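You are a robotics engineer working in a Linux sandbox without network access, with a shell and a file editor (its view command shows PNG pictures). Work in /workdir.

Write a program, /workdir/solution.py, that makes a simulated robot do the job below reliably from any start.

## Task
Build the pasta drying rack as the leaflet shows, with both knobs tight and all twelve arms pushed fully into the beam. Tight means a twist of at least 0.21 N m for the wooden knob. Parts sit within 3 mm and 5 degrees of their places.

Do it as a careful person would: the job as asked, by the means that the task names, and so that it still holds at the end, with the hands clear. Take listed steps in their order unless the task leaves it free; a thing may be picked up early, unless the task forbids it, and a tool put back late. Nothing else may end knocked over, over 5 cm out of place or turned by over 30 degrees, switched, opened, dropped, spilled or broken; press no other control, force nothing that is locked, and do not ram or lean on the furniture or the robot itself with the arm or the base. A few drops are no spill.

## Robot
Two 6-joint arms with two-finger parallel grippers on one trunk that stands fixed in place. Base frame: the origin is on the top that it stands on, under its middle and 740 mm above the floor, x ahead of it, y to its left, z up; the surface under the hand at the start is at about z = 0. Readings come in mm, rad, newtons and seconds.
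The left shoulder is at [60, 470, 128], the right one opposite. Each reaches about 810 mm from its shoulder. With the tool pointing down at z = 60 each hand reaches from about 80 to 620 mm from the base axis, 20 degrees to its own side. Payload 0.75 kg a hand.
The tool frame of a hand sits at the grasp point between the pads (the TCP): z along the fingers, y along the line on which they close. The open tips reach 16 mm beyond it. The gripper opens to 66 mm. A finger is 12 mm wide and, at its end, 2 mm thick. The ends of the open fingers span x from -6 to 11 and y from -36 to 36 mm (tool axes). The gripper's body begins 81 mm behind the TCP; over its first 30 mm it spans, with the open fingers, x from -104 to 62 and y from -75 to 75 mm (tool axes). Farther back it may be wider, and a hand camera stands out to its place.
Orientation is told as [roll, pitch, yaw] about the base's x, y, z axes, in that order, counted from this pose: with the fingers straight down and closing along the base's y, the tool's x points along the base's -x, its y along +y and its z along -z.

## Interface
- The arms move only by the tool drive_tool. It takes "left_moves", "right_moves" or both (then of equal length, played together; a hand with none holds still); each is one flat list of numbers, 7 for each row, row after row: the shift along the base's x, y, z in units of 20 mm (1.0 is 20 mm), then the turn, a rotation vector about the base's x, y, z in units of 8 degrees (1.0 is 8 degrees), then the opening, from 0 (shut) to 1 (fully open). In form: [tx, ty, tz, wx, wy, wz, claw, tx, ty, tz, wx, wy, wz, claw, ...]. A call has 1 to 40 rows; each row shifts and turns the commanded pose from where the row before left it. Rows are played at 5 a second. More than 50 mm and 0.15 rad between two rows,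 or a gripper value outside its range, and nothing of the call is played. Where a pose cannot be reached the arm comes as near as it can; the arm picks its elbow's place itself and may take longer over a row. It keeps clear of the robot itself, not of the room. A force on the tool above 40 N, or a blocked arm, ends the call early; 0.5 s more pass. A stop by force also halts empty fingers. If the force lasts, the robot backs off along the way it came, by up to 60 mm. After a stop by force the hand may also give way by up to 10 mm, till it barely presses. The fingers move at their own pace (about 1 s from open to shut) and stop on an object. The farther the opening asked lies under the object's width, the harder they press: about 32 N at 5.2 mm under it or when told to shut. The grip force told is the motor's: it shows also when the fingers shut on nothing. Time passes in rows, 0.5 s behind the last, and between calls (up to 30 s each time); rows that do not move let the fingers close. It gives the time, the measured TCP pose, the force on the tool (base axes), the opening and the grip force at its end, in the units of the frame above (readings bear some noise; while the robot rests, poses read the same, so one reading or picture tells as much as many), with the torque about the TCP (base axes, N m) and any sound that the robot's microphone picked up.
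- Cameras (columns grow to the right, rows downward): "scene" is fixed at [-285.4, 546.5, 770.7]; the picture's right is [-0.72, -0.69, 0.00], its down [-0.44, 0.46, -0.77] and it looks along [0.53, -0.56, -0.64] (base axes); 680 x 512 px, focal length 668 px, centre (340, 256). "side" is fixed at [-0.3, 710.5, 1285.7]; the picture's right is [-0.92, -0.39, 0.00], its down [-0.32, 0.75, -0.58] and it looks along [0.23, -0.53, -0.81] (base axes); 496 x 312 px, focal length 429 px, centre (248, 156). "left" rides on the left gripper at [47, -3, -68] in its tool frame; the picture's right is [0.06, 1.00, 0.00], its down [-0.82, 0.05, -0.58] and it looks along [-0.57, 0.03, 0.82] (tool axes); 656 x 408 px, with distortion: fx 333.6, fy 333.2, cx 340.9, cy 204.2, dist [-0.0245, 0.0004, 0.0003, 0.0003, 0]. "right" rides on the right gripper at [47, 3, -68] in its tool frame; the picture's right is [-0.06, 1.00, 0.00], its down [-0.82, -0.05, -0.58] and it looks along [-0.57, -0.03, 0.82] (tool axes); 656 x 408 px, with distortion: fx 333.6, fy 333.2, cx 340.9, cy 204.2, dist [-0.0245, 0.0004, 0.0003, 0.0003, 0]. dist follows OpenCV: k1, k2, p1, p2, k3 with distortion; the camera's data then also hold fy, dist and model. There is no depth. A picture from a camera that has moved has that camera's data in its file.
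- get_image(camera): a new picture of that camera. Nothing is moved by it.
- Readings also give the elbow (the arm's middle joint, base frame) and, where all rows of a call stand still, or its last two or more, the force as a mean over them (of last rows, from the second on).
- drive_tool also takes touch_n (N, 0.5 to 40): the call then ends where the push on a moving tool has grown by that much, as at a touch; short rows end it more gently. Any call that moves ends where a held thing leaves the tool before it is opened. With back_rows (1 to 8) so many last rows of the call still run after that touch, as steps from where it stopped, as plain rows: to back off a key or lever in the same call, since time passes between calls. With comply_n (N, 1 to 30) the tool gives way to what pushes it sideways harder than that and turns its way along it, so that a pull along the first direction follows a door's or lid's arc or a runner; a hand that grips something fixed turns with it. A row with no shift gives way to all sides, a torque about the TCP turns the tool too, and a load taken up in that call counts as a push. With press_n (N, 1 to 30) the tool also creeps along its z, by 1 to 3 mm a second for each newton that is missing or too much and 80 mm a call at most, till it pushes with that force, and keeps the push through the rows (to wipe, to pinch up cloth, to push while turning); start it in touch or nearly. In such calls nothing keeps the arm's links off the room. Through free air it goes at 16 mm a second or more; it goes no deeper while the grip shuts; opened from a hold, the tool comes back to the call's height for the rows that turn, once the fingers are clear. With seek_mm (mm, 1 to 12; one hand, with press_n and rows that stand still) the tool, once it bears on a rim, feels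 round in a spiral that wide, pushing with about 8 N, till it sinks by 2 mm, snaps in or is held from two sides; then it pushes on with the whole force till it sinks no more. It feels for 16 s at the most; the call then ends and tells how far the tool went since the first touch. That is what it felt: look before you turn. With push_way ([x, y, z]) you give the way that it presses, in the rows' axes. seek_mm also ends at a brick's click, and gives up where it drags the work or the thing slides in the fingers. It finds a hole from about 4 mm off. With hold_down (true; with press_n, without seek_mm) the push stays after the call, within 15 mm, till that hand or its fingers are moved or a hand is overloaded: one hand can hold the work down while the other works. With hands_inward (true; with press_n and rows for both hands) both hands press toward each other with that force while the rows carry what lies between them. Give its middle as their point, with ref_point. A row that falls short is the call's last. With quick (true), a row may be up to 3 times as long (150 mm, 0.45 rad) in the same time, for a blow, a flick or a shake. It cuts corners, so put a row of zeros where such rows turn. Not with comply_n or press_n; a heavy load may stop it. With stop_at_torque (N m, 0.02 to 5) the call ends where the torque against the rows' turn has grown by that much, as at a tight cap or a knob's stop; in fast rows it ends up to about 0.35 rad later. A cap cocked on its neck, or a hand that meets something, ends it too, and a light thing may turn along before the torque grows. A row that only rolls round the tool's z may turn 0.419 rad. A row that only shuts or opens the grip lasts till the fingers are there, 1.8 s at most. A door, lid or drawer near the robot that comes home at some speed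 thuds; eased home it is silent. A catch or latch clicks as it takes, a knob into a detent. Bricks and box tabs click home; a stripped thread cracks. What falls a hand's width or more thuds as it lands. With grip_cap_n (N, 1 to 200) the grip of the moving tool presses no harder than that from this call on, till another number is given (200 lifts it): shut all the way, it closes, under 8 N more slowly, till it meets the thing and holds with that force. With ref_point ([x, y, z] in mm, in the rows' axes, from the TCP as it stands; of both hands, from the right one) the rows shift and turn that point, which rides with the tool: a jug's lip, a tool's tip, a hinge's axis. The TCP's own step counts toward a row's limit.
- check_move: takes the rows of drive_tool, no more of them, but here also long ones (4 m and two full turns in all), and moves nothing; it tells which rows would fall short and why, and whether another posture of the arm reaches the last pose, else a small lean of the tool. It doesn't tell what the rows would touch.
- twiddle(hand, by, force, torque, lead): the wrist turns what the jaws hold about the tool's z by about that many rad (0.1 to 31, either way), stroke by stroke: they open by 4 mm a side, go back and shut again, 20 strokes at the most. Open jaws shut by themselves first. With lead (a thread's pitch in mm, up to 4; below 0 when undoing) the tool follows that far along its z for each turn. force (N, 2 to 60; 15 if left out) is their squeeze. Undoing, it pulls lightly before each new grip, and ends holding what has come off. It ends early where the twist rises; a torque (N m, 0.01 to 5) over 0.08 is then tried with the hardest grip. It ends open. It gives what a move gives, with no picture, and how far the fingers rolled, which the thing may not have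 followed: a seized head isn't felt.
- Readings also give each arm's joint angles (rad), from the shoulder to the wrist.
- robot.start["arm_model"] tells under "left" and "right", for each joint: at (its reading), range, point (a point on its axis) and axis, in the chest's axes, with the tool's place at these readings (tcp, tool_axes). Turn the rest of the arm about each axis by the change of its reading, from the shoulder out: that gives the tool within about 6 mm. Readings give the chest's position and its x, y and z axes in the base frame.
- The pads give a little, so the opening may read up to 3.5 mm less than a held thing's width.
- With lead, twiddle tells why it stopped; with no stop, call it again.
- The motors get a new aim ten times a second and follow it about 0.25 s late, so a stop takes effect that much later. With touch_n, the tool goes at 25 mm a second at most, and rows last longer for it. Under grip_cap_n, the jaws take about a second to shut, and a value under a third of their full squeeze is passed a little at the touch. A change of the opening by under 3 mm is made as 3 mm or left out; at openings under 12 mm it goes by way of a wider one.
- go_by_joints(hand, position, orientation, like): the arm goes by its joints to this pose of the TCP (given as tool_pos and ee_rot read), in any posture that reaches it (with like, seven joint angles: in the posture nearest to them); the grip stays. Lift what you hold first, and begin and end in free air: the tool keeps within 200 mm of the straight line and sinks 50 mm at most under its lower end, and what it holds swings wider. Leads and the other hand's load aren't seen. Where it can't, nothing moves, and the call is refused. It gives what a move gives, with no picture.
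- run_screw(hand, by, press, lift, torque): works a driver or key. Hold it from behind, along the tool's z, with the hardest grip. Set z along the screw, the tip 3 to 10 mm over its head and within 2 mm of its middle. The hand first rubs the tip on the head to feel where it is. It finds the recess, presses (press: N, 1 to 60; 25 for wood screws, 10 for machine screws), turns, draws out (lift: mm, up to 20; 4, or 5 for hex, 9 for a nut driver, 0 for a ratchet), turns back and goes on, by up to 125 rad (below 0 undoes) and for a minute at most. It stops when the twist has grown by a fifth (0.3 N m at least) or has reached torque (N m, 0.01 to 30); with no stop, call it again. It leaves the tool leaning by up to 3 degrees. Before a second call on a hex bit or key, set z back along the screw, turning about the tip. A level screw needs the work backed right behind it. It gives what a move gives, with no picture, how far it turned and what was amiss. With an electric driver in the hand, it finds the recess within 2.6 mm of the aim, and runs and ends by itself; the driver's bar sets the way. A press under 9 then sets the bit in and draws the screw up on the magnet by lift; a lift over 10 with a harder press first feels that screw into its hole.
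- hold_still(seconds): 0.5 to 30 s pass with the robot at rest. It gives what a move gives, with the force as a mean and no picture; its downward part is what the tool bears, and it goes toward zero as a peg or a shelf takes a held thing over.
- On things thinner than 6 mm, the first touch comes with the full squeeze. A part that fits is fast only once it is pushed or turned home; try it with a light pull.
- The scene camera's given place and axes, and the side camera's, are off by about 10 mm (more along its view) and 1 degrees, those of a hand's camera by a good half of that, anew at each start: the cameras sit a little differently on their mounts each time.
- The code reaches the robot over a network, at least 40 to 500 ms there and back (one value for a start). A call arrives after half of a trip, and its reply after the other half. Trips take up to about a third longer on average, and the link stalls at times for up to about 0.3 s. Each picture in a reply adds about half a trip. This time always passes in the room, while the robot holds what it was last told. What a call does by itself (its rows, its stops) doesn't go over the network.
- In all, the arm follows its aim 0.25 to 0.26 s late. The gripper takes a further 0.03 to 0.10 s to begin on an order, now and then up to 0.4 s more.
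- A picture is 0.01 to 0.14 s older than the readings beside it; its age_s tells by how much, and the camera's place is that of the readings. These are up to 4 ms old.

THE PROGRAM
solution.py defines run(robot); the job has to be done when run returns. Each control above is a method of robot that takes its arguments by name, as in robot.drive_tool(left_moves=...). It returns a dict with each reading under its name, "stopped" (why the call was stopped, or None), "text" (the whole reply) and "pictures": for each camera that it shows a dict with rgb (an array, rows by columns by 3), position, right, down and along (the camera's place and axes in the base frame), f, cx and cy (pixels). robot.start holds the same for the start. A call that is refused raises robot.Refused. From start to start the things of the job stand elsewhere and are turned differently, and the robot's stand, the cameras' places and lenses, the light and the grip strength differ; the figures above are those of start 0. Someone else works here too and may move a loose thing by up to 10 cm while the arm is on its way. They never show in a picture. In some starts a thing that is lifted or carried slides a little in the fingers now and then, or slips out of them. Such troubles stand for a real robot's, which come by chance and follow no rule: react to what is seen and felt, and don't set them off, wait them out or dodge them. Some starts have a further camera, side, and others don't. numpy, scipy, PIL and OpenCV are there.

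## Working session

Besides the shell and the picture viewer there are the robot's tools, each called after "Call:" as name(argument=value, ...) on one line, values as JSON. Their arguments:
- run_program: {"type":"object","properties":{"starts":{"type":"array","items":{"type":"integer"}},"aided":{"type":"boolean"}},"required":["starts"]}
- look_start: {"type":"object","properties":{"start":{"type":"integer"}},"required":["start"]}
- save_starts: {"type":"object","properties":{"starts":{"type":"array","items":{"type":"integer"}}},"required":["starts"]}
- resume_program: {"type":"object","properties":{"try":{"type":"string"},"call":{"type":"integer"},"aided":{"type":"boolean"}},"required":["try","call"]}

Start 0 reads:
clock: 0.0
left_tool_pos: [395.8, 469.8, 235.7]
left_ee_rot: [0.002, 0.014, 0.0]
left_ft_force: [0.4, 0.3, -0.1]
left_torque: [-0.03, 0.02, 0.0]
left_finger_gap: 66.1
left_gripper_force: 0.1
left_joint angles: [0.002, -0.07, 0.0, 1.627, -0.002, 1.599, 0.002]
left_elbow: [98.8, 470.1, 430.9]
right_tool_pos: [339.8, -458.9, 240.6]
right_ee_rot: [-0.002, 0.012, 0.0]
right_ft_force: [0.1, 0.3, 0.2]
right_torque: [-0.04, 0.02, 0.0]
right_finger_gap: 66.1
right_gripper_force: 0.1
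right_joint angles: [0.04, -0.253, 0.0, 1.801, -0.002, 1.606, 0.04]
right_elbow: [42.0, -471.0, 433.1]
chest position: [-0.0, -0.1, 127.9]
chest axes: [[1.0, 0.0, 0.0], [0.0, 1.0, 0.0], [0.0, 0.0, 1.0]]
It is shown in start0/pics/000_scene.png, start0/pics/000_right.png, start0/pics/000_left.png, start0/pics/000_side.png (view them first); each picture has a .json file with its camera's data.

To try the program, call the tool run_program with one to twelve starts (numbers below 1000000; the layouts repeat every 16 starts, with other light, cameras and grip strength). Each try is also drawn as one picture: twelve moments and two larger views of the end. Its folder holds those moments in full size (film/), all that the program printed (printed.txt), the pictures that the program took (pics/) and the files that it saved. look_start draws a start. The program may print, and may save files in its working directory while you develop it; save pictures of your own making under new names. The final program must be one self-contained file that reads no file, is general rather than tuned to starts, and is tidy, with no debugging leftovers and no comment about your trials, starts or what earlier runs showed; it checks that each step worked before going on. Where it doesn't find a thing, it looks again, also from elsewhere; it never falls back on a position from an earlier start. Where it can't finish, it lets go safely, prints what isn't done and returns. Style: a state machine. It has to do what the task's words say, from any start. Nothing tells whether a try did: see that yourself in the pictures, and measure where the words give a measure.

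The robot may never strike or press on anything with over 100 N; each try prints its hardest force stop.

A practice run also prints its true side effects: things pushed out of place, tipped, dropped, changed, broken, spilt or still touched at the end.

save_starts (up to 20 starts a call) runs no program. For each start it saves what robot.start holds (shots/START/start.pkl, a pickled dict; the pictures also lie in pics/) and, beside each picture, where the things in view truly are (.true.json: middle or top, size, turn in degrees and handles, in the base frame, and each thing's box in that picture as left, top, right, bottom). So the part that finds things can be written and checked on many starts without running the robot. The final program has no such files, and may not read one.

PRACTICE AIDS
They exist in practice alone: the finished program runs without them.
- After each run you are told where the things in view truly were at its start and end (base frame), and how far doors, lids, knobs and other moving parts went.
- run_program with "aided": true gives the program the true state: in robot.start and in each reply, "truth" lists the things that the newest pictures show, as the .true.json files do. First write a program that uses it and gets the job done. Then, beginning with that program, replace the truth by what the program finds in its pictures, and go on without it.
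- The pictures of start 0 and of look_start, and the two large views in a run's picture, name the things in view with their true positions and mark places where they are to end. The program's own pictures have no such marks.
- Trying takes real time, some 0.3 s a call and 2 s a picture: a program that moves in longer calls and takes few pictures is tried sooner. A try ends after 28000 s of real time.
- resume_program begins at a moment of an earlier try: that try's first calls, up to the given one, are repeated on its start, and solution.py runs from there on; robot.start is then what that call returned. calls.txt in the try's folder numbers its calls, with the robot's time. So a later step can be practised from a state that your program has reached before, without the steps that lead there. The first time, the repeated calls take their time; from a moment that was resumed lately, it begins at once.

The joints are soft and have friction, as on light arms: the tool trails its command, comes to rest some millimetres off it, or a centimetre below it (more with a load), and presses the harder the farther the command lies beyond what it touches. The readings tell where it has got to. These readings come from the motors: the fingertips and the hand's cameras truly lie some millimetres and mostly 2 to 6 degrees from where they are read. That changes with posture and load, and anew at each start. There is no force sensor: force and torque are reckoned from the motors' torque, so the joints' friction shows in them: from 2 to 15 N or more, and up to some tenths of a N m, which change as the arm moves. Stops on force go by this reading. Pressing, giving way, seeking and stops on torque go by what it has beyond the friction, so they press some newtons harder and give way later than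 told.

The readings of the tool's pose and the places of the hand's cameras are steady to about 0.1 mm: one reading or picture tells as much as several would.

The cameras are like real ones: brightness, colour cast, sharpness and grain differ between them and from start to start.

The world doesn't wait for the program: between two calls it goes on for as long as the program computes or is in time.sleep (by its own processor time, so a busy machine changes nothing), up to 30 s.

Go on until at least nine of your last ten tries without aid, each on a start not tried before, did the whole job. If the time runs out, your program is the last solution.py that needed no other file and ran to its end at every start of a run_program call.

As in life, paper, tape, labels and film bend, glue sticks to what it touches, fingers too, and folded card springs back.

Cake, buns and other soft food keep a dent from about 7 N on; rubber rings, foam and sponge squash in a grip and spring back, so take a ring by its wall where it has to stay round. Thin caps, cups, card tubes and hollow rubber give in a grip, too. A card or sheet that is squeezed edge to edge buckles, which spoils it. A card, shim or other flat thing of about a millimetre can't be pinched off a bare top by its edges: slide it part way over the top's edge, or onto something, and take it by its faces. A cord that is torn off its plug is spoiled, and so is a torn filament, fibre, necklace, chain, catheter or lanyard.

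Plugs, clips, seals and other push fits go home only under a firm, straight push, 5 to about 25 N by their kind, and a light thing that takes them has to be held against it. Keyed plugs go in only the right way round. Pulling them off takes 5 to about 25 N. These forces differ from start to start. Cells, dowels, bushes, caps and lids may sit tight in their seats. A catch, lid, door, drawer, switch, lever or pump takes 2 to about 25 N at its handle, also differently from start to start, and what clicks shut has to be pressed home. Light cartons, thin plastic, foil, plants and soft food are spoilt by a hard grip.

```bash
cd /workdir; ls -laR . | head -50; for f in start0/pics/*.json; do echo $f; cat $f; echo; done; nproc; free -g; python3 -V; pip list 2>/dev/null
```

```text
.:
total 16
drwxr-xr-x  4 agent agent 4096 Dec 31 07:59 .
drwxr-xr-x 22 root  root  4096 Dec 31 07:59 ..
drwxr-xr-x  2 agent agent 4096 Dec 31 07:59 pics
drwxr-xr-x  3 agent agent 4096 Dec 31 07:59 start0

./pics:
total 8
drwxr-xr-x 2 agent agent 4096 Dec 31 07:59 .
drwxr-xr-x 4 agent agent 4096 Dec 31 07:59 ..

./start0:
total 12
drwxr-xr-x 3 agent agent 4096 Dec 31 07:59 .
drwxr-xr-x 4 agent agent 4096 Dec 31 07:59 ..
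drwxr-xr-x 2 agent agent 4096 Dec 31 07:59 pics

./start0/pics:
total 1360
drwxr-xr-x 2 agent agent   4096 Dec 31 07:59 .
drwxr-xr-x 3 agent agent   4096 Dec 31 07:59 ..
-rw-r--r-- 1 agent agent    272 Jan  1  1970 000_left.json
-rw-r--r-- 1 agent agent 286815 Jan  1  1970 000_left.png
-rw-r--r-- 1 agent agent    276 Jan  1  1970 000_right.json
-rw-r--r-- 1 agent agent 272337 Jan  1  1970 000_right.png
-rw-r--r-- 1 agent agent    197 Jan  1  1970 000_scene.json
-rw-r--r-- 1 agent agent 542310 Jan  1  1970 000_scene.png
-rw-r--r-- 1 agent agent    196 Jan  1  1970 000_side.json
-rw-r--r-- 1 agent agent 255269 Jan  1  1970 000_side.png
start0/pics/000_left.json
{"position": [349.8, 467.4, 304.3], "right": [-0.0592, 0.9983, 0.0029], "down": [0.8248, 0.0472, 0.5634], "along": [0.5623, 0.0358, -0.8262], "f": 333.6, "cx": 340.9, "cy": 204.2, "fy": 333.2, "dist": [-0.0245, 0.0004, 0.0003, 0.0003, 0], "model": "radial", "age_s": 0.02}
start0/pics/000_right.json
{"position": [293.2, -455.5, 310.1], "right": [0.0612, 0.9981, -0.0024], "down": [0.8234, -0.0492, 0.5654], "along": [0.5642, -0.0366, -0.8248], "f": 333.6, "cx": 340.9, "cy": 204.2, "fy": 333.2, "dist": [-0.0245, 0.0004, 0.0003, 0.0003, 0], "model": "radial", "age_s": 0.014}
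start0/pics/000_scene.json
{"position": [-285.4, 546.5, 770.7], "right": [-0.7231, -0.6907, 0.0], "down": [-0.4396, 0.4602, -0.7713], "along": [0.5328, -0.5578, -0.6364], "f": 668.1, "cx": 340.0, "cy": 256.0, "age_s": 0.036}
start0/pics/000_side.json
{"position": [-0.3, 710.5, 1285.7], "right": [-0.9203, -0.3911, 0.0], "down": [-0.3183, 0.7489, -0.5812], "along": [0.2273, -0.5349, -0.8137], "f": 428.6, "cx": 248.0, "cy": 156.0, "age_s": 0.017}
2
               total        used        free      shared  buff/cache   available
Mem:               3           0           3           0           0           3
Swap:              0           0           0
Python 3.13.15
```

View /workdir/start0/pics/000_scene.png

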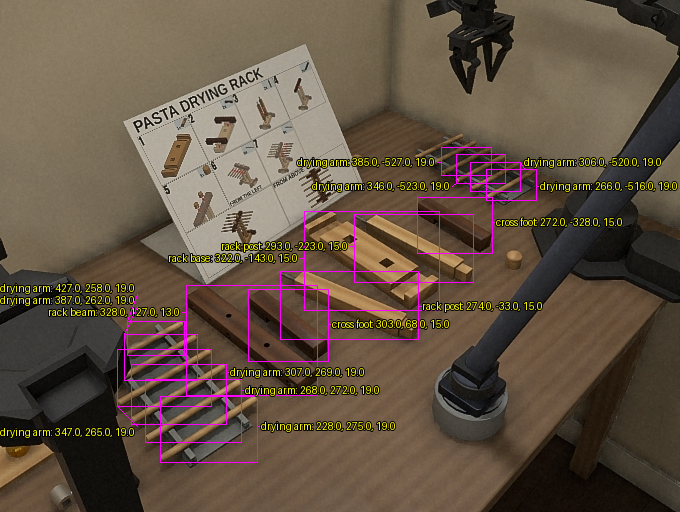

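View /workdir/start0/pics/000_right.png

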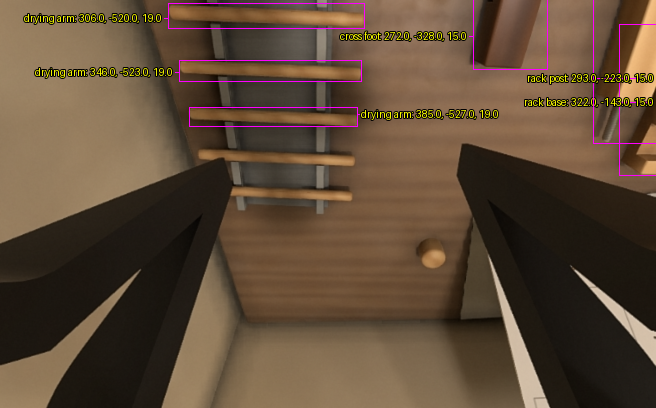

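View /workdir/start0/pics/000_left.png

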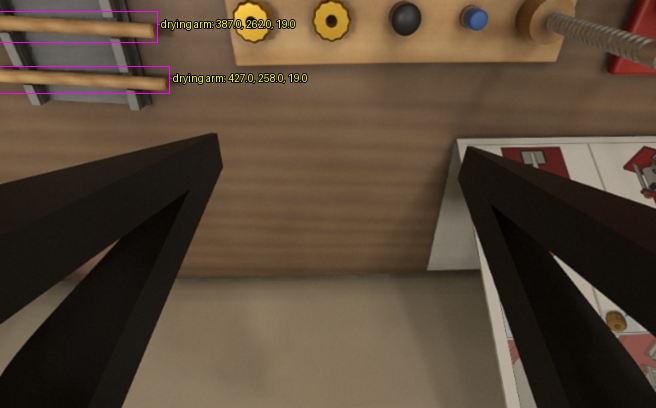

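View /workdir/start0/pics/000_side.png

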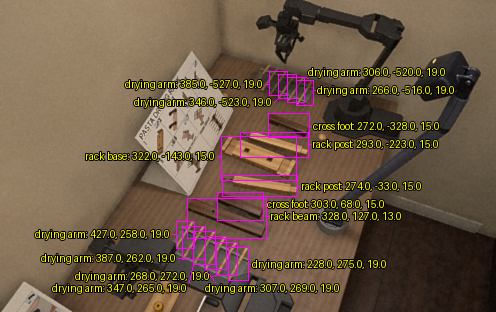

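Call:
save_starts(starts=[0,1,2,3,4,5,6,7,8,9,10,11,12,13,14,15])

```text
shots/0: start.pkl, pics/000_scene.true.json, pics/000_right.true.json, pics/000_left.true.json, pics/000_side.true.json
shots/1: start.pkl, pics/000_scene.true.json, pics/000_right.true.json, pics/000_left.true.json, pics/000_side.true.json
shots/2: start.pkl, pics/000_scene.true.json, pics/000_right.true.json, pics/000_left.true.json, pics/000_side.true.json
shots/3: start.pkl, pics/000_scene.true.json, pics/000_right.true.json, pics/000_left.true.json, pics/000_side.true.json
shots/4: start.pkl, pics/000_scene.true.json, pics/000_right.true.json, pics/000_left.true.json, pics/000_side.true.json
shots/5: start.pkl, pics/000_scene.true.json, pics/000_right.true.json, pics/000_left.true.json, pics/000_side.true.json
shots/6: start.pkl, pics/000_scene.true.json, pics/000_right.true.json, pics/000_left.true.json, pics/000_side.true.json
shots/7: start.pkl, pics/000_scene.true.json, pics/000_right.true.json, pics/000_left.true.json, pics/000_side.true.json
shots/8: start.pkl, pics/000_scene.true.json, pics/000_right.true.json, pics/000_left.true.json, pics/000_side.true.json
shots/9: start.pkl, pics/000_scene.true.json, pics/000_right.true.json, pics/000_left.true.json, pics/000_side.true.json
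shots/10: start.pkl, pics/000_scene.true.json, pics/000_right.true.json, pics/000_left.true.json, pics/000_side.true.json
shots/11: start.pkl, pics/000_scene.true.json, pics/000_right.true.json, pics/000_left.true.json, pics/000_side.true.json
shots/12: start.pkl, pics/000_scene.true.json, pics/000_right.true.json, pics/000_left.true.json, pics/000_side.true.json
shots/13: start.pkl, pics/000_scene.true.json, pics/000_right.true.json, pics/000_left.true.json, pics/000_side.true.json
shots/14: start.pkl, pics/000_scene.true.json, pics/000_right.true.json, pics/000_left.true.json, pics/000_side.true.json
shots/15: start.pkl, pics/000_scene.true.json, pics/000_right.true.json, pics/000_left.true.json, pics/000_side.true.json
```

```bash
cd /workdir; python3 -c "
import numpy, scipy, PIL, cv2
print(numpy.__version__, scipy.__version__, PIL.__version__, cv2.__version__)
import pkgutil
print([m.name for m in pkgutil.iter_modules() if 'site-packages' in str(m.module_finder)])
"; which gcc g++ cc; df -h .
```

```text
2.3.5 1.16.1 12.3.0 4.12.0
['OpenGL', 'PIL', 'absl', 'etils', 'fsspec', 'glfw', 'importlib_resources', 'mujoco', 'numpy', 'scipy', 'typing_extensions', 'zipp']
Filesystem      Size  Used Avail Use% Mounted on
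/dev/vda        252G  1.4G   80G   2% /which: no gcc in (/usr/local/sbin:/usr/local/bin:/usr/sbin:/usr/bin:/sbin:/bin)
which: no g++ in (/usr/local/sbin:/usr/local/bin:/usr/sbin:/usr/bin:/sbin:/bin)
which: no cc in (/usr/local/sbin:/usr/local/bin:/usr/sbin:/usr/bin:/sbin:/bin)
```

```bash
cd /workdir; ls -la shots/0 shots/0/pics; cat shots/0/pics/000_scene.true.json; echo; python3 -c "
import pickle
d=pickle.load(open('shots/0/start.pkl','rb'))
for k,v in d.items():
    if k=='pictures':
        for c,p in v.items(): print(c,{a:(b if a!='rgb' else b.shape) for a,b in p.items()})
    else: print(k,':',v)
"
```

```text
shots/0:
total 3060
drwxr-xr-x  3 agent agent    4096 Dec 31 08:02 .
drwxr-xr-x 18 agent agent    4096 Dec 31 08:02 ..
drwxr-xr-x  2 agent agent    4096 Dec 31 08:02 pics
-rw-r--r--  1 agent agent 3119842 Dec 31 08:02 start.pkl

shots/0/pics:
total 1392
drwxr-xr-x 2 agent agent   4096 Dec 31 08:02 .
drwxr-xr-x 3 agent agent   4096 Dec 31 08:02 ..
-rw-r--r-- 1 agent agent    272 Jan  1  1970 000_left.json
-rw-r--r-- 1 agent agent 302210 Jan  1  1970 000_left.png
-rw-r--r-- 1 agent agent   2282 Jan  1  1970 000_left.true.json
-rw-r--r-- 1 agent agent    276 Jan  1  1970 000_right.json
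-rw-r--r-- 1 agent agent 278606 Jan  1  1970 000_right.png
-rw-r--r-- 1 agent agent   2397 Jan  1  1970 000_right.true.json
-rw-r--r-- 1 agent agent    197 Jan  1  1970 000_scene.json
-rw-r--r-- 1 agent agent 545813 Jan  1  1970 000_scene.png
-rw-r--r-- 1 agent agent   2694 Jan  1  1970 000_scene.true.json
-rw-r--r-- 1 agent agent    196 Jan  1  1970 000_side.json
-rw-r--r-- 1 agent agent 246882 Jan  1  1970 000_side.png
-rw-r--r-- 1 agent agent   2688 Jan  1  1970 000_side.true.json
{"time_s": 0.0, "things": [{"name": "rack base", "centre": [322.0, -143.0, 15.0], "size": [70.0, 270.0, 30.0], "yaw": 87.0, "tilt": 0, "foot_top_z": [0.0, 30.0], "box": [304, 211, 439, 310]}, {"name": "cross foot", "centre": [303.0, 68.0, 15.0], "size": [160.0, 30.0, 30.0], "yaw": -2.0, "tilt": 0, "foot_top_z": [0.0, 30.0], "box": [248, 289, 328, 361]}, {"name": "rack post", "centre": [274.0, -33.0, 15.0], "size": [30.0, 30.0, 262.0], "yaw": -79.0, "tilt": 90, "foot_top_z": [0.0, 30.0], "box": [280, 271, 418, 339]}, {"name": "cross foot", "centre": [272.0, -328.0, 15.0], "size": [160.0, 30.0, 30.0], "yaw": -5.0, "tilt": 0, "foot_top_z": [0.0, 30.0], "box": [417, 197, 492, 253]}, {"name": "rack post", "centre": [293.0, -223.0, 15.0], "size": [30.0, 30.0, 262.0], "yaw": -88.0, "tilt": 90, "foot_top_z": [0.0, 30.0], "box": [354, 214, 473, 282]}, {"name": "rack beam", "centre": [328.0, 127.0, 13.0], "size": [40.0, 270.0, 26.0], "yaw": -90.0, "tilt": 0, "foot_top_z": [0.0, 26.0], "box": [186, 285, 317, 395]}, {"name": "drying arm", "centre": [228.0, 275.0, 19.0], "size": [150.0, 10.0, 10.0], "yaw": -95.0, "tilt": 0, "foot_top_z": [14.0, 24.0], "box": [160, 396, 257, 462]}, {"name": "drying arm", "centre": [268.0, 272.0, 19.0], "size": [150.0, 10.0, 10.0], "yaw": -95.0, "tilt": 0, "foot_top_z": [14.0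, 24.0], "box": [145, 379, 241, 442]}, {"name": "drying arm", "centre": [307.0, 269.0, 19.0], "size": [150.0, 10.0, 10.0], "yaw": -95.0, "tilt": 0, "foot_top_z": [14.0, 24.0], "box": [131, 364, 226, 424]}, {"name": "drying arm", "centre": [347.0, 265.0, 19.0], "size": [150.0, 10.0, 10.0], "yaw": -95.0, "tilt": 0, "foot_top_z": [14.0, 24.0], "box": [117, 349, 211, 406]}, {"name": "drying arm", "centre": [387.0, 262.0, 19.0], "size": [150.0, 10.0, 10.0], "yaw": -95.0, "tilt": 0, "foot_top_z": [14.0, 24.0], "box": [124, 334, 197, 380]}, {"name": "drying arm", "centre": [427.0, 258.0, 19.0], "size": [150.0, 10.0, 10.0], "yaw": -95.0, "tilt": 0, "foot_top_z": [14.0, 24.0], "box": [127, 321, 184, 355]}, {"name": "drying arm", "centre": [266.0, -516.0, 19.0], "size": [150.0, 10.0, 10.0], "yaw": -96.0, "tilt": 0, "foot_top_z": [14.0, 24.0], "box": [486, 169, 536, 200]}, {"name": "drying arm", "centre": [306.0, -520.0, 19.0], "size": [150.0, 10.0, 10.0], "yaw": -96.0, "tilt": 0, "foot_top_z": [14.0, 24.0], "box": [470, 162, 520, 191]}, {"name": "drying arm", "centre": [346.0, -523.0, 19.0], "size": [150.0, 10.0, 10.0], "yaw": -96.0, "tilt": 0, "foot_top_z": [14.0, 24.0], "box": [456, 154, 505, 183]}, {"name": "drying arm", "centre": [385.0, -527.0, 19.0], "size": [150.0, 10.0, 10.0], "yaw": -96.0, "tilt": 0, "foot_top_z": [14.0, 24.0], "box": [441, 147, 491, 175]}]}
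stopped : None
text : clock: 0.0
left_tool_pos: [395.8, 469.8, 235.7]
left_ee_rot: [0.002, 0.014, 0.0]
left_ft_force: [0.4, 0.3, -0.1]
left_torque: [-0.03, 0.02, 0.0]
left_finger_gap: 66.1
left_gripper_force: 0.1
left_joint angles: [0.002, -0.07, 0.0, 1.627, -0.002, 1.599, 0.002]
left_elbow: [98.8, 470.1, 430.9]
right_tool_pos: [339.8, -458.9, 240.6]
right_ee_rot: [-0.002, 0.012, 0.0]
right_ft_force: [0.1, 0.3, 0.2]
right_torque: [-0.04, 0.02, 0.0]
right_finger_gap: 66.1
right_gripper_force: 0.1
right_joint angles: [0.04, -0.253, 0.0, 1.801, -0.002, 1.606, 0.04]
right_elbow: [42.0, -471.0, 433.1]
chest position: [-0.0, -0.1, 127.9]
chest axes: [[1.0, 0.0, 0.0], [0.0, 1.0, 0.0], [0.0, 0.0, 1.0]]
clock : 0.0
left_tool_pos : [395.8, 469.8, 235.7]
left_ee_rot : [0.002, 0.014, 0.0]
left_ft_force : [0.4, 0.3, -0.1]
left_torque : [-0.03, 0.02, 0.0]
left_finger_gap : 66.1
left_gripper_force : 0.1
left_joint angles : [0.002, -0.07, 0.0, 1.627, -0.002, 1.599, 0.002]
left_elbow : [98.8, 470.1, 430.9]
right_tool_pos : [339.8, -458.9, 240.6]
right_ee_rot : [-0.002, 0.012, 0.0]
right_ft_force : [0.1, 0.3, 0.2]
right_torque : [-0.04, 0.02, 0.0]
right_finger_gap : 66.1
right_gripper_force : 0.1
right_joint angles : [0.04, -0.253, 0.0, 1.801, -0.002, 1.606, 0.04]
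right_elbow : [42.0, -471.0, 433.1]
chest position : [-0.0, -0.1, 127.9]
chest axes : [[1.0, 0.0, 0.0], [0.0, 1.0, 0.0], [0.0, 0.0, 1.0]]
scene {'position': array([-285.4,  546.5,  770.7]), 'right': array([-0.7231, -0.6907,  0.    ]), 'down': array([-0.4396,  0.4602, -0.7713]), 'along': array([ 0.5328, -0.5578, -0.6364]), 'f': 668.1, 'cx': 340.0, 'cy': 256.0, 'age_s': 0.036, 'rgb': (512, 680, 3)}
right {'position': array([ 293.2, -455.5,  310.1]), 'right': array([ 0.0612,  0.9981, -0.0024]), 'down': array([ 0.8234, -0.0492,  0.5654]), 'along': array([ 0.5642, -0.0366, -0.8248]), 'f': 333.6, 'cx': 340.9, 'cy': 204.2, 'fy': 333.2, 'dist': array([-0.0245,  0.0004,  0.0003,  0.0003,  0.    ]), 'model': 'radial', 'age_s': 0.014, 'rgb': (408, 656, 3)}
left {'position': array([349.8, 467.4, 304.3]), 'right': array([-0.0592,  0.9983,  0.0029]), 'down': array([0.8248, 0.0472, 0.5634]), 'along': array([ 0.5623,  0.0358, -0.8262]), 'f': 333.6, 'cx': 340.9, 'cy': 204.2, 'fy': 333.2, 'dist': array([-0.0245,  0.0004,  0.0003,  0.0003,  0.    ]), 'model': 'radial', 'age_s': 0.02, 'rgb': (408, 656, 3)}
side {'position': array([-3.0000e-01,  7.1050e+02,  1.2857e+03]), 'right': array([-0.9203, -0.3911,  0.    ]), 'down': array([-0.3183,  0.7489, -0.5812]), 'along': array([ 0.2273, -0.5349, -0.8137]), 'f': 428.6, 'cx': 248.0, 'cy': 156.0, 'age_s': 0.017, 'rgb': (312, 496, 3)}
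arm_model : {'left': {'at': [0.00227, -0.06929, 0.0, 1.62682, -0.00209, 1.59855, 0.00157], 'range': [[-3.05433, 3.05433], [-1.81514, 1.22173], [0.0, 0.0], [0.03491, 3.10669], [-3.05433, 3.05433], [-1.8326, 2.19911], [-3.05433, 3.05433]], 'point': [[60.0, 470.0, -48.0], [60.0, 470.0, 0.0], [60.0, 470.0, 0.0], [98.6, 469.9, 303.4], [298.6, 469.5, 306.1], [398.6, 469.3, 307.4], [397.1, 469.5, 202.7]], 'axis': [[0.0, 0.0, -1.0], [0.0022, 1.0, 0.0], [0.0, 0.0, 0.0], [0.0022, 1.0, 0.0], [-0.9999, 0.0022, -0.0134], [0.0022, 1.0, 0.0022], [0.0144, -0.0022, 0.9999]], 'slides': [False, False, False, False, False, False, False], 'tcp': [395.8, 469.7, 107.7], 'tool_axes': [[-0.9999, -0.0003, 0.0136], [-0.0003, 1.0, 0.0022], [-0.0136, 0.0022, -0.9999]]}, 'right': {'at': [0.04014, -0.25325, 0.0, 1.80118, -0.0014, 1.60605, 0.03979], 'range': [[-3.05433, 3.05433], [-1.81514, 1.22173], [0.0, 0.0], [0.03491, 3.10669], [-3.05433, 3.05433], [-1.8326, 2.19911], [-3.05433, 3.05433]], 'point': [[60.0, -470.0, -48.0], [60.0, -470.0, 0.0], [60.0, -470.0, 0.0], [42.5, -470.7, 305.4], [242.3, -462.7, 310.0], [342.2, -458.7, 312.3], [340.9, -458.9, 207.5]], 'axis': [[0.0, 0.0, 1.0], [-0.0402, 0.9992, 0.0], [0.0, 0.0, 0.0], [-0.0402, 0.9992, 0.0], [0.9989, 0.0402, 0.023], [-0.0401, 0.9992, -0.0014], [-0.0122, -0.0019, -0.9999]], 'slides': [False, False, False, False, False, False, False], 'tcp': [339.8, -459.0, 112.6], 'tool_axes': [[-0.9999, 0.0004, 0.0114], [0.0004, 1.0, -0.0019], [-0.0115, -0.0019, -0.9999]]}}
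```

```bash
cd /workdir; mkdir -p tmp; python3 -c "
from PIL import Image
im=Image.open('shots/0/pics/000_scene.png')
im.crop((110,35,380,295)).resize((1350,1300),Image.LANCZOS).save('tmp/a.png')
im.resize((1360,1024),Image.LANCZOS).save('tmp/b.png')
"
```

```text
(no output)
```

View /workdir/tmp/a.png

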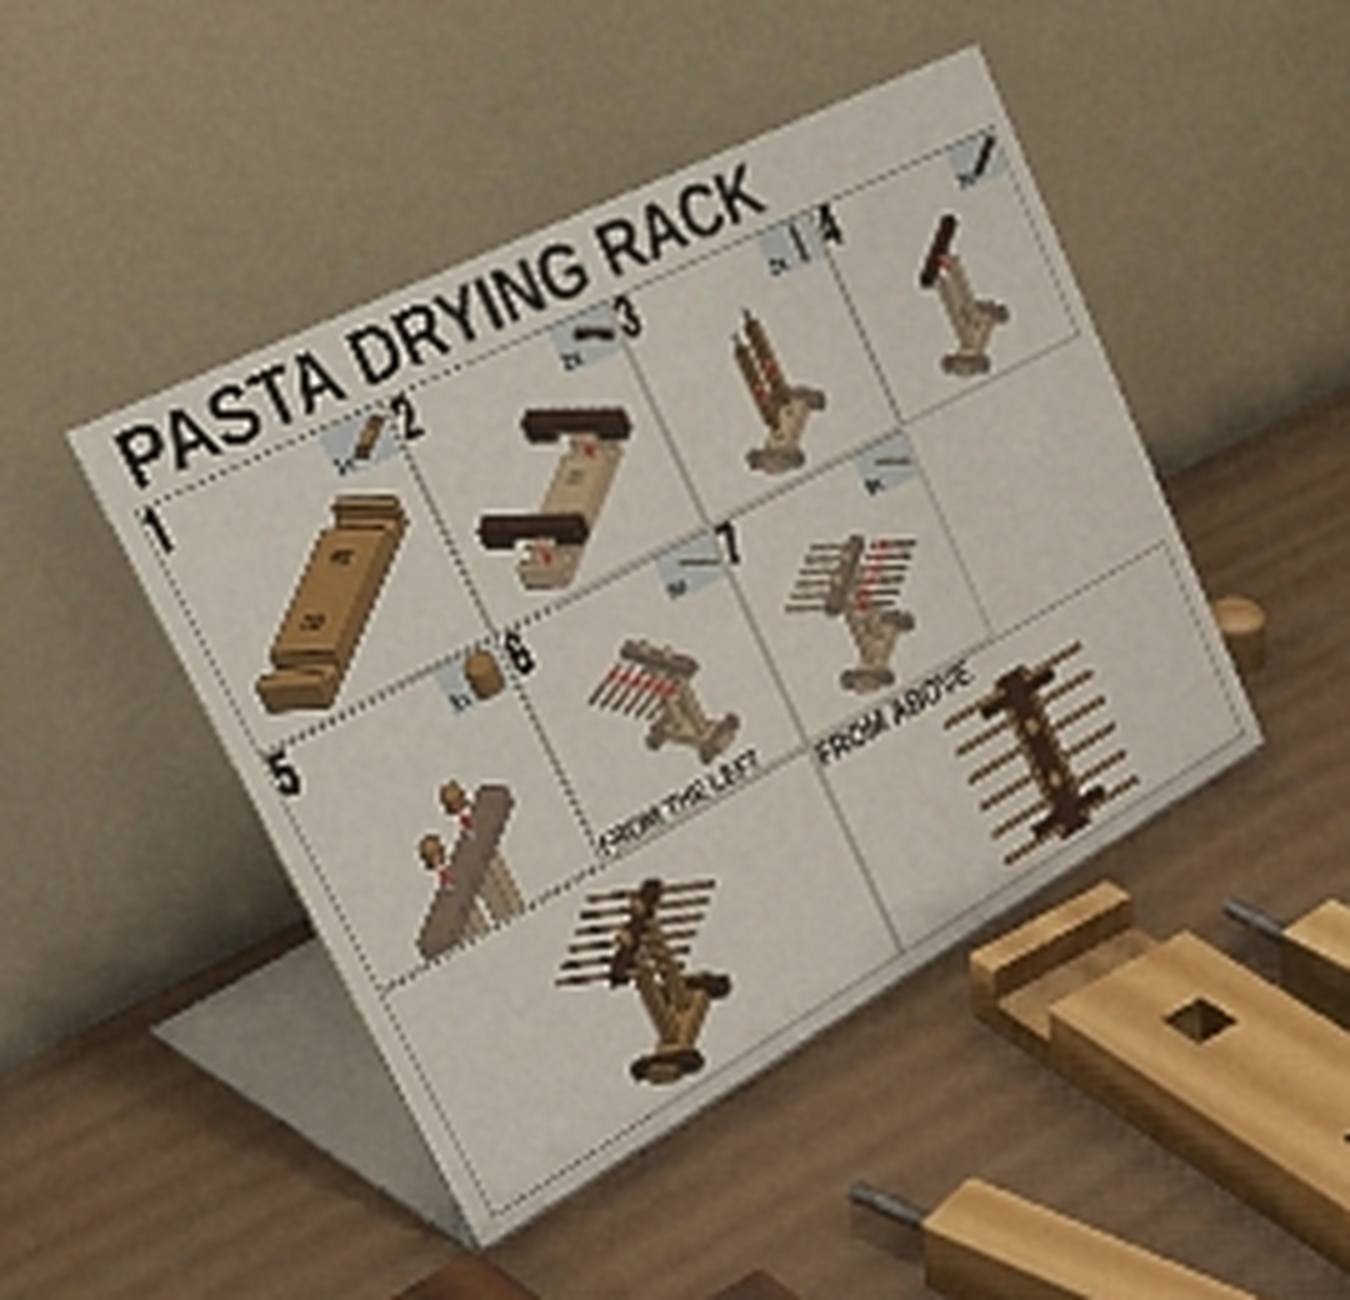

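View /workdir/tmp/b.png

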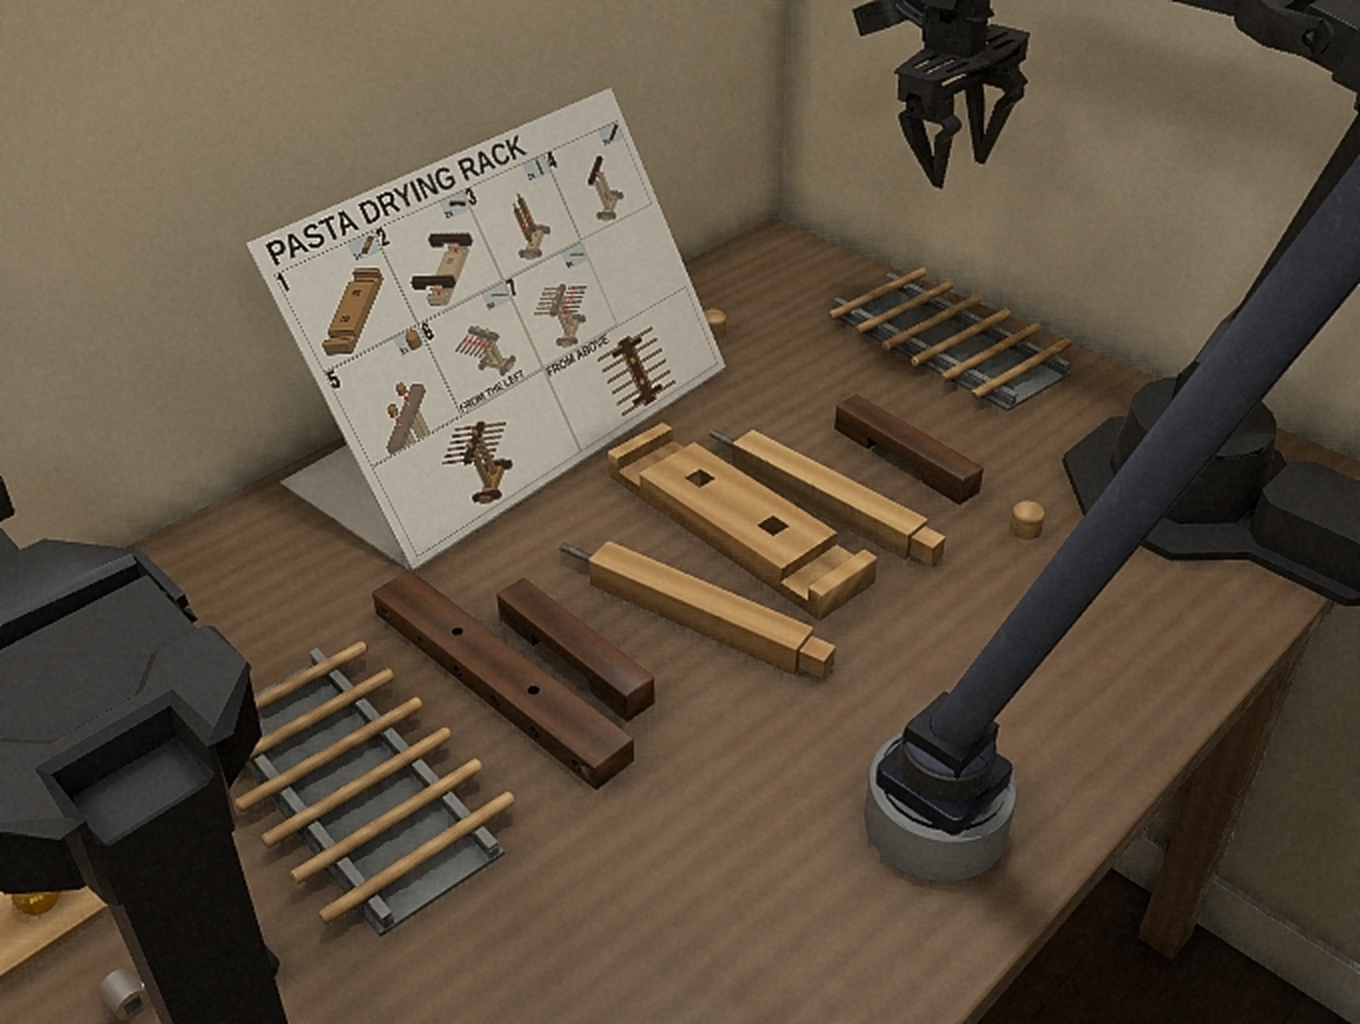

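```bash
cd /workdir; python3 -c "
from PIL import Image
for g in range(2):
    W=Image.new('RGB',(680*3,512*3))
    for i in range(9):
        s=g*9+i
        if s>15: break
        W.paste(Image.open(f'shots/{s}/pics/000_scene.png'),((i%3)*680,(i//3)*512))
    W.save(f'tmp/m{g}.png')
import json,pickle
for s in range(16):
    d=pickle.load(open(f'shots/{s}/start.pkl','rb'))
    print('---',s,d['left_tool_pos'],d['right_tool_pos'],d['chest position'],list(d['pictures']))
    p=d['pictures']['scene'];print(p['position'],p['along'],p['f'],p['rgb'].shape, d['pictures']['left']['f'],d['pictures']['left']['rgb'].shape)
    seen={}
    for c in d['pictures']:
        for t in json.load(open(f'shots/{s}/pics/000_{c}.true.json'))['things']:
            seen[(t['name'],tuple(t.get('centre',t.get('top',[]))))]=t
    print('; '.join('%s %s y%s'%(k[0],[int(v) for v in k[1][:2]],t.get('yaw')) for k,t in sorted(seen.items()) if k[0]!='drying arm'))
    print('arms',[([int(v) for v in k[1][:2]],int(t.get('yaw'))) for k,t in sorted(seen.items()) if k[0]=='drying arm'][:4])
"
```

```text
--- 0 [395.8, 469.8, 235.7] [339.8, -458.9, 240.6] [-0.0, -0.1, 127.9] ['scene', 'right', 'left', 'side']
[-285.4  546.5  770.7] [ 0.5328 -0.5578 -0.6364] 668.1 (512, 680, 3) 333.6 (408, 656, 3)
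cross foot [272, -328] y-5.0; cross foot [303, 68] y-2.0; rack base [322, -143] y87.0; rack beam [328, 127] y-90.0; rack post [274, -33] y-79.0; rack post [293, -223] y-88.0
arms [([228, 275], -95), ([266, -516], -96), ([268, 272], -95), ([306, -520], -96)]
--- 1 [396.0, 469.5, 272.2] [297.2, -352.7, 277.4] [-0.1, -0.0, 128.0] ['scene', 'right', 'left', 'side']
[-137.2  459.4  970. ] [ 0.4032 -0.4545 -0.7943] 646.5 (512, 680, 3) 333.6 (408, 656, 3)
cross foot [145, -4] y-90.0; cross foot [326, -317] y-8.0; rack base [335, -86] y-89.0; rack beam [371, 123] y-92.0; rack post [301, -182] y-85.0; rack post [326, 20] y-101.0
arms [([221, 281], -93), ([228, -506], -95), ([260, 279], -93), ([268, -510], -95)]
--- 2 [395.4, 470.9, 203.4] [280.8, -397.1, 325.0] [-0.0, 0.0, 128.0] ['scene', 'right', 'left', 'side']
[-37.3 610.  867.6] [ 0.3747 -0.6126 -0.6959] 627.8 (512, 680, 3) 333.6 (408, 656, 3)
cross foot [104, -86] y11.0; cross foot [420, -339] y14.0; rack base [344, -158] y100.0; rack beam [382, 80] y-91.0; rack post [276, -260] y-93.0; rack post [365, -57] y-90.0
arms [([252, -587], -87), ([280, 230], -100), ([292, -585], -87), ([319, 223], -100)]
--- 3 [395.5, 469.7, 238.5] [336.2, -465.0, 244.7] [-0.2, 0.2, 127.9] ['scene', 'right', 'left', 'side']
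[-177.9  518.4  857.2] [ 0.469  -0.5384 -0.7001] 661.5 (512, 680, 3) 333.6 (408, 656, 3)
cross foot [117, 91] y86.0; cross foot [298, -363] y3.0; rack base [288, -143] y-83.0; rack beam [333, 116] y-93.0; rack post [303, -261] y-84.0; rack post [314, 33] y-95.0
arms [([294, -519], -74), ([297, 268], -96), ([332, -508], -74), ([337, 264], -96)]
--- 4 [396.6, 470.8, 262.2] [316.7, -327.8, 267.5] [-0.0, 0.0, 127.9] ['scene', 'right', 'left', 'side']
[-194.5  486.4  871.5] [ 0.434  -0.5569 -0.7082] 623.0 (512, 680, 3) 333.6 (408, 656, 3)
cross foot [216, -222] y88.0; cross foot [389, -346] y32.0; rack base [386, -146] y-91.0; rack beam [221, 88] y-108.0; rack post [316, -27] y-90.0; rack post [382, -234] y-87.0
arms [([254, -571], -77), ([293, -562], -77), ([299, 244], -90), ([332, -553], -77)]
--- 5 [395.5, 470.4, 203.4] [280.0, -310.3, 332.9] [-0.1, 0.2, 127.8] ['scene', 'right', 'left', 'side']
[-469.2 1238.5 1201.4] [ 0.4396 -0.6918 -0.5729] 703.4 (512, 680, 3) 333.6 (408, 656, 3)
cross foot [137, -57] y-178.0; cross foot [296, -375] y173.0; rack base [253, -182] y87.0; rack beam [371, 89] y-96.0; rack post [315, -305] y-85.0; rack post [366, -66] y-95.0
arms [([274, -533], -91), ([287, 218], -91), ([314, -534], -91), ([327, 218], -91)]
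--- 6 [395.8, 469.4, 244.6] [304.2, -384.5, 250.6] [-0.1, 0.2, 127.9] ['scene', 'right', 'left', 'side']
[ -66.4  428.  1016.1] [ 0.3105 -0.4224 -0.8516] 604.5 (512, 680, 3) 333.6 (408, 656, 3)
cross foot [398, -340] y-177.0; cross foot [583, 211] y84.0; rack base [363, -162] y-82.0; rack beam [128, 134] y-174.0; rack post [314, -27] y-109.0; rack post [317, -272] y-93.0
arms [([282, 164], -84), ([322, 168], -84), ([345, -502], -99), ([362, 172], -84)]
--- 7 [396.7, 470.2, 286.3] [308.3, -470.7, 291.7] [-0.2, -0.1, 128.0] ['scene', 'right', 'left', 'side']
[-246.5  602.   759.2] [ 0.5643 -0.5062 -0.6522] 611.2 (512, 680, 3) 333.6 (408, 656, 3)
cross foot [132, 234] y-123.0; cross foot [222, -358] y178.0; rack base [299, -157] y-107.0; rack beam [624, 205] y-5.0; rack post [340, -268] y-87.0; rack post [379, -47] y-88.0
arms [([231, -476], -111), ([257, 189], -92), ([268, -491], -111), ([297, 187], -92)]
--- 8 [396.6, 470.6, 263.9] [296.2, -434.1, 270.0] [-0.0, 0.1, 127.8] ['scene', 'right', 'left', 'side']
[-229.2  494.5  923.3] [ 0.3787 -0.5418 -0.7504] 609.5 (512, 680, 3) 333.6 (408, 656, 3)
cross foot [381, -386] y-22.0; cross foot [399, -144] y-109.0; rack base [202, -143] y-98.0; rack beam [287, 67] y97.0; rack post [315, -271] y-89.0; rack post [329, -2] y-90.0
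arms [([169, 235], -85), ([202, -530], -94), ([209, 238], -85), ([242, -533], -94)]
--- 9 [396.7, 470.5, 296.1] [259.4, -391.2, 301.7] [0.0, -0.0, 128.0] ['scene', 'right', 'left', 'side']
[-265.8  591.1 1232.6] [ 0.4144 -0.4361 -0.7988] 703.4 (512, 680, 3) 333.6 (408, 656, 3)
cross foot [291, -345] y177.0; cross foot [346, 25] y-4.0; rack base [375, -184] y-85.0; rack beam [149, 96] y-164.0; rack post [341, -280] y-85.0; rack post [362, -63] y-84.0
arms [([284, -479], -119), ([312, 236], -85), ([319, -499], -119), ([352, 240], -85)]
--- 10 [396.5, 469.4, 262.9] [387.2, -438.4, 268.9] [-0.0, 0.0, 127.9] ['scene', 'right', 'left', 'side']
[-396.6 1189.3 1248.7] [ 0.4212 -0.6804 -0.5998] 703.4 (512, 680, 3) 333.6 (408, 656, 3)
cross foot [149, -191] y-101.0; cross foot [333, -446] y8.0; rack base [388, -146] y-83.0; rack beam [263, 27] y-97.0; rack post [376, -314] y-87.0; rack post [379, -52] y-90.0
arms [([196, -568], -94), ([236, -570], -94), ([276, -573], -94), ([316, -576], -94)]
--- 11 [396.1, 469.5, 246.2] [281.6, -403.8, 251.6] [-0.1, 0.1, 128.1] ['scene', 'right', 'left', 'side']
[-221.   511.8  842.4] [ 0.468  -0.5851 -0.6623] 593.6 (512, 680, 3) 333.6 (408, 656, 3)
cross foot [378, -393] y178.0; cross foot [404, 1] y5.0; rack base [385, -155] y-99.0; rack beam [374, 71] y-95.0; rack post [346, -297] y-94.0; rack post [402, -58] y-89.0
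arms [([225, -559], -73), ([263, -547], -73), ([301, -535], -73), ([340, -523], -73)]
--- 12 [395.3, 470.8, 240.9] [292.2, -457.0, 246.8] [0.1, -0.0, 128.0] ['scene', 'right', 'left', 'side']
[-329.6  566.1  729.3] [ 0.5682 -0.5824 -0.5813] 666.1 (512, 680, 3) 333.6 (408, 656, 3)
cross foot [229, 72] y23.0; cross foot [271, -369] y4.0; rack base [303, -198] y107.0; rack beam [110, 93] y-2.0; rack post [341, -39] y-88.0; rack post [379, -308] y-90.0
arms [([337, 228], -100), ([376, 221], -100), ([413, -527], -98), ([415, 214], -100)]
--- 13 [395.4, 470.6, 203.3] [270.4, -362.2, 325.8] [-0.1, -0.0, 127.9] ['scene', 'right', 'left', 'side']
[-200.2  584.3  800. ] [ 0.5508 -0.5615 -0.6175] 612.4 (512, 680, 3) 333.6 (408, 656, 3)
cross foot [297, -1] y174.0; cross foot [353, -252] y173.0; rack base [363, -169] y-87.0; rack beam [122, -64] y174.0; rack post [327, -332] y-100.0; rack post [373, -64] y-92.0
arms [([289, -607], -86), ([291, 161], -74), ([329, -604], -86), ([330, 172], -74)]
--- 14 [396.9, 469.8, 271.8] [290.5, -448.6, 277.8] [0.1, 0.0, 127.8] ['scene', 'right', 'left', 'side']
[-80.3 494.3 976.1] [ 0.3833 -0.4783 -0.7901] 644.5 (512, 680, 3) 333.6 (408, 656, 3)
cross foot [282, 63] y-5.0; cross foot [331, -337] y-3.0; rack base [316, -107] y100.0; rack beam [301, 151] y90.0; rack post [367, -6] y-91.0; rack post [379, -258] y-90.0
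arms [([253, -504], -100), ([262, 286], -92), ([292, -511], -100), ([302, 284], -92)]
--- 15 [395.9, 470.5, 242.6] [293.2, -427.8, 248.8] [0.1, -0.0, 127.8] ['scene', 'right', 'left', 'side']
[-131.4  340.9  993. ] [ 0.4602 -0.3162 -0.8296] 558.4 (512, 680, 3) 333.6 (408, 656, 3)
cross foot [118, -298] y135.0; cross foot [358, 1] y-1.0; rack base [368, -148] y-95.0; rack beam [188, 91] y-4.0; rack post [381, -309] y-101.0; rack post [383, -58] y-85.0
arms [([229, -513], -76), ([268, -503], -76), ([306, -493], -76), ([345, -483], -76)]
```

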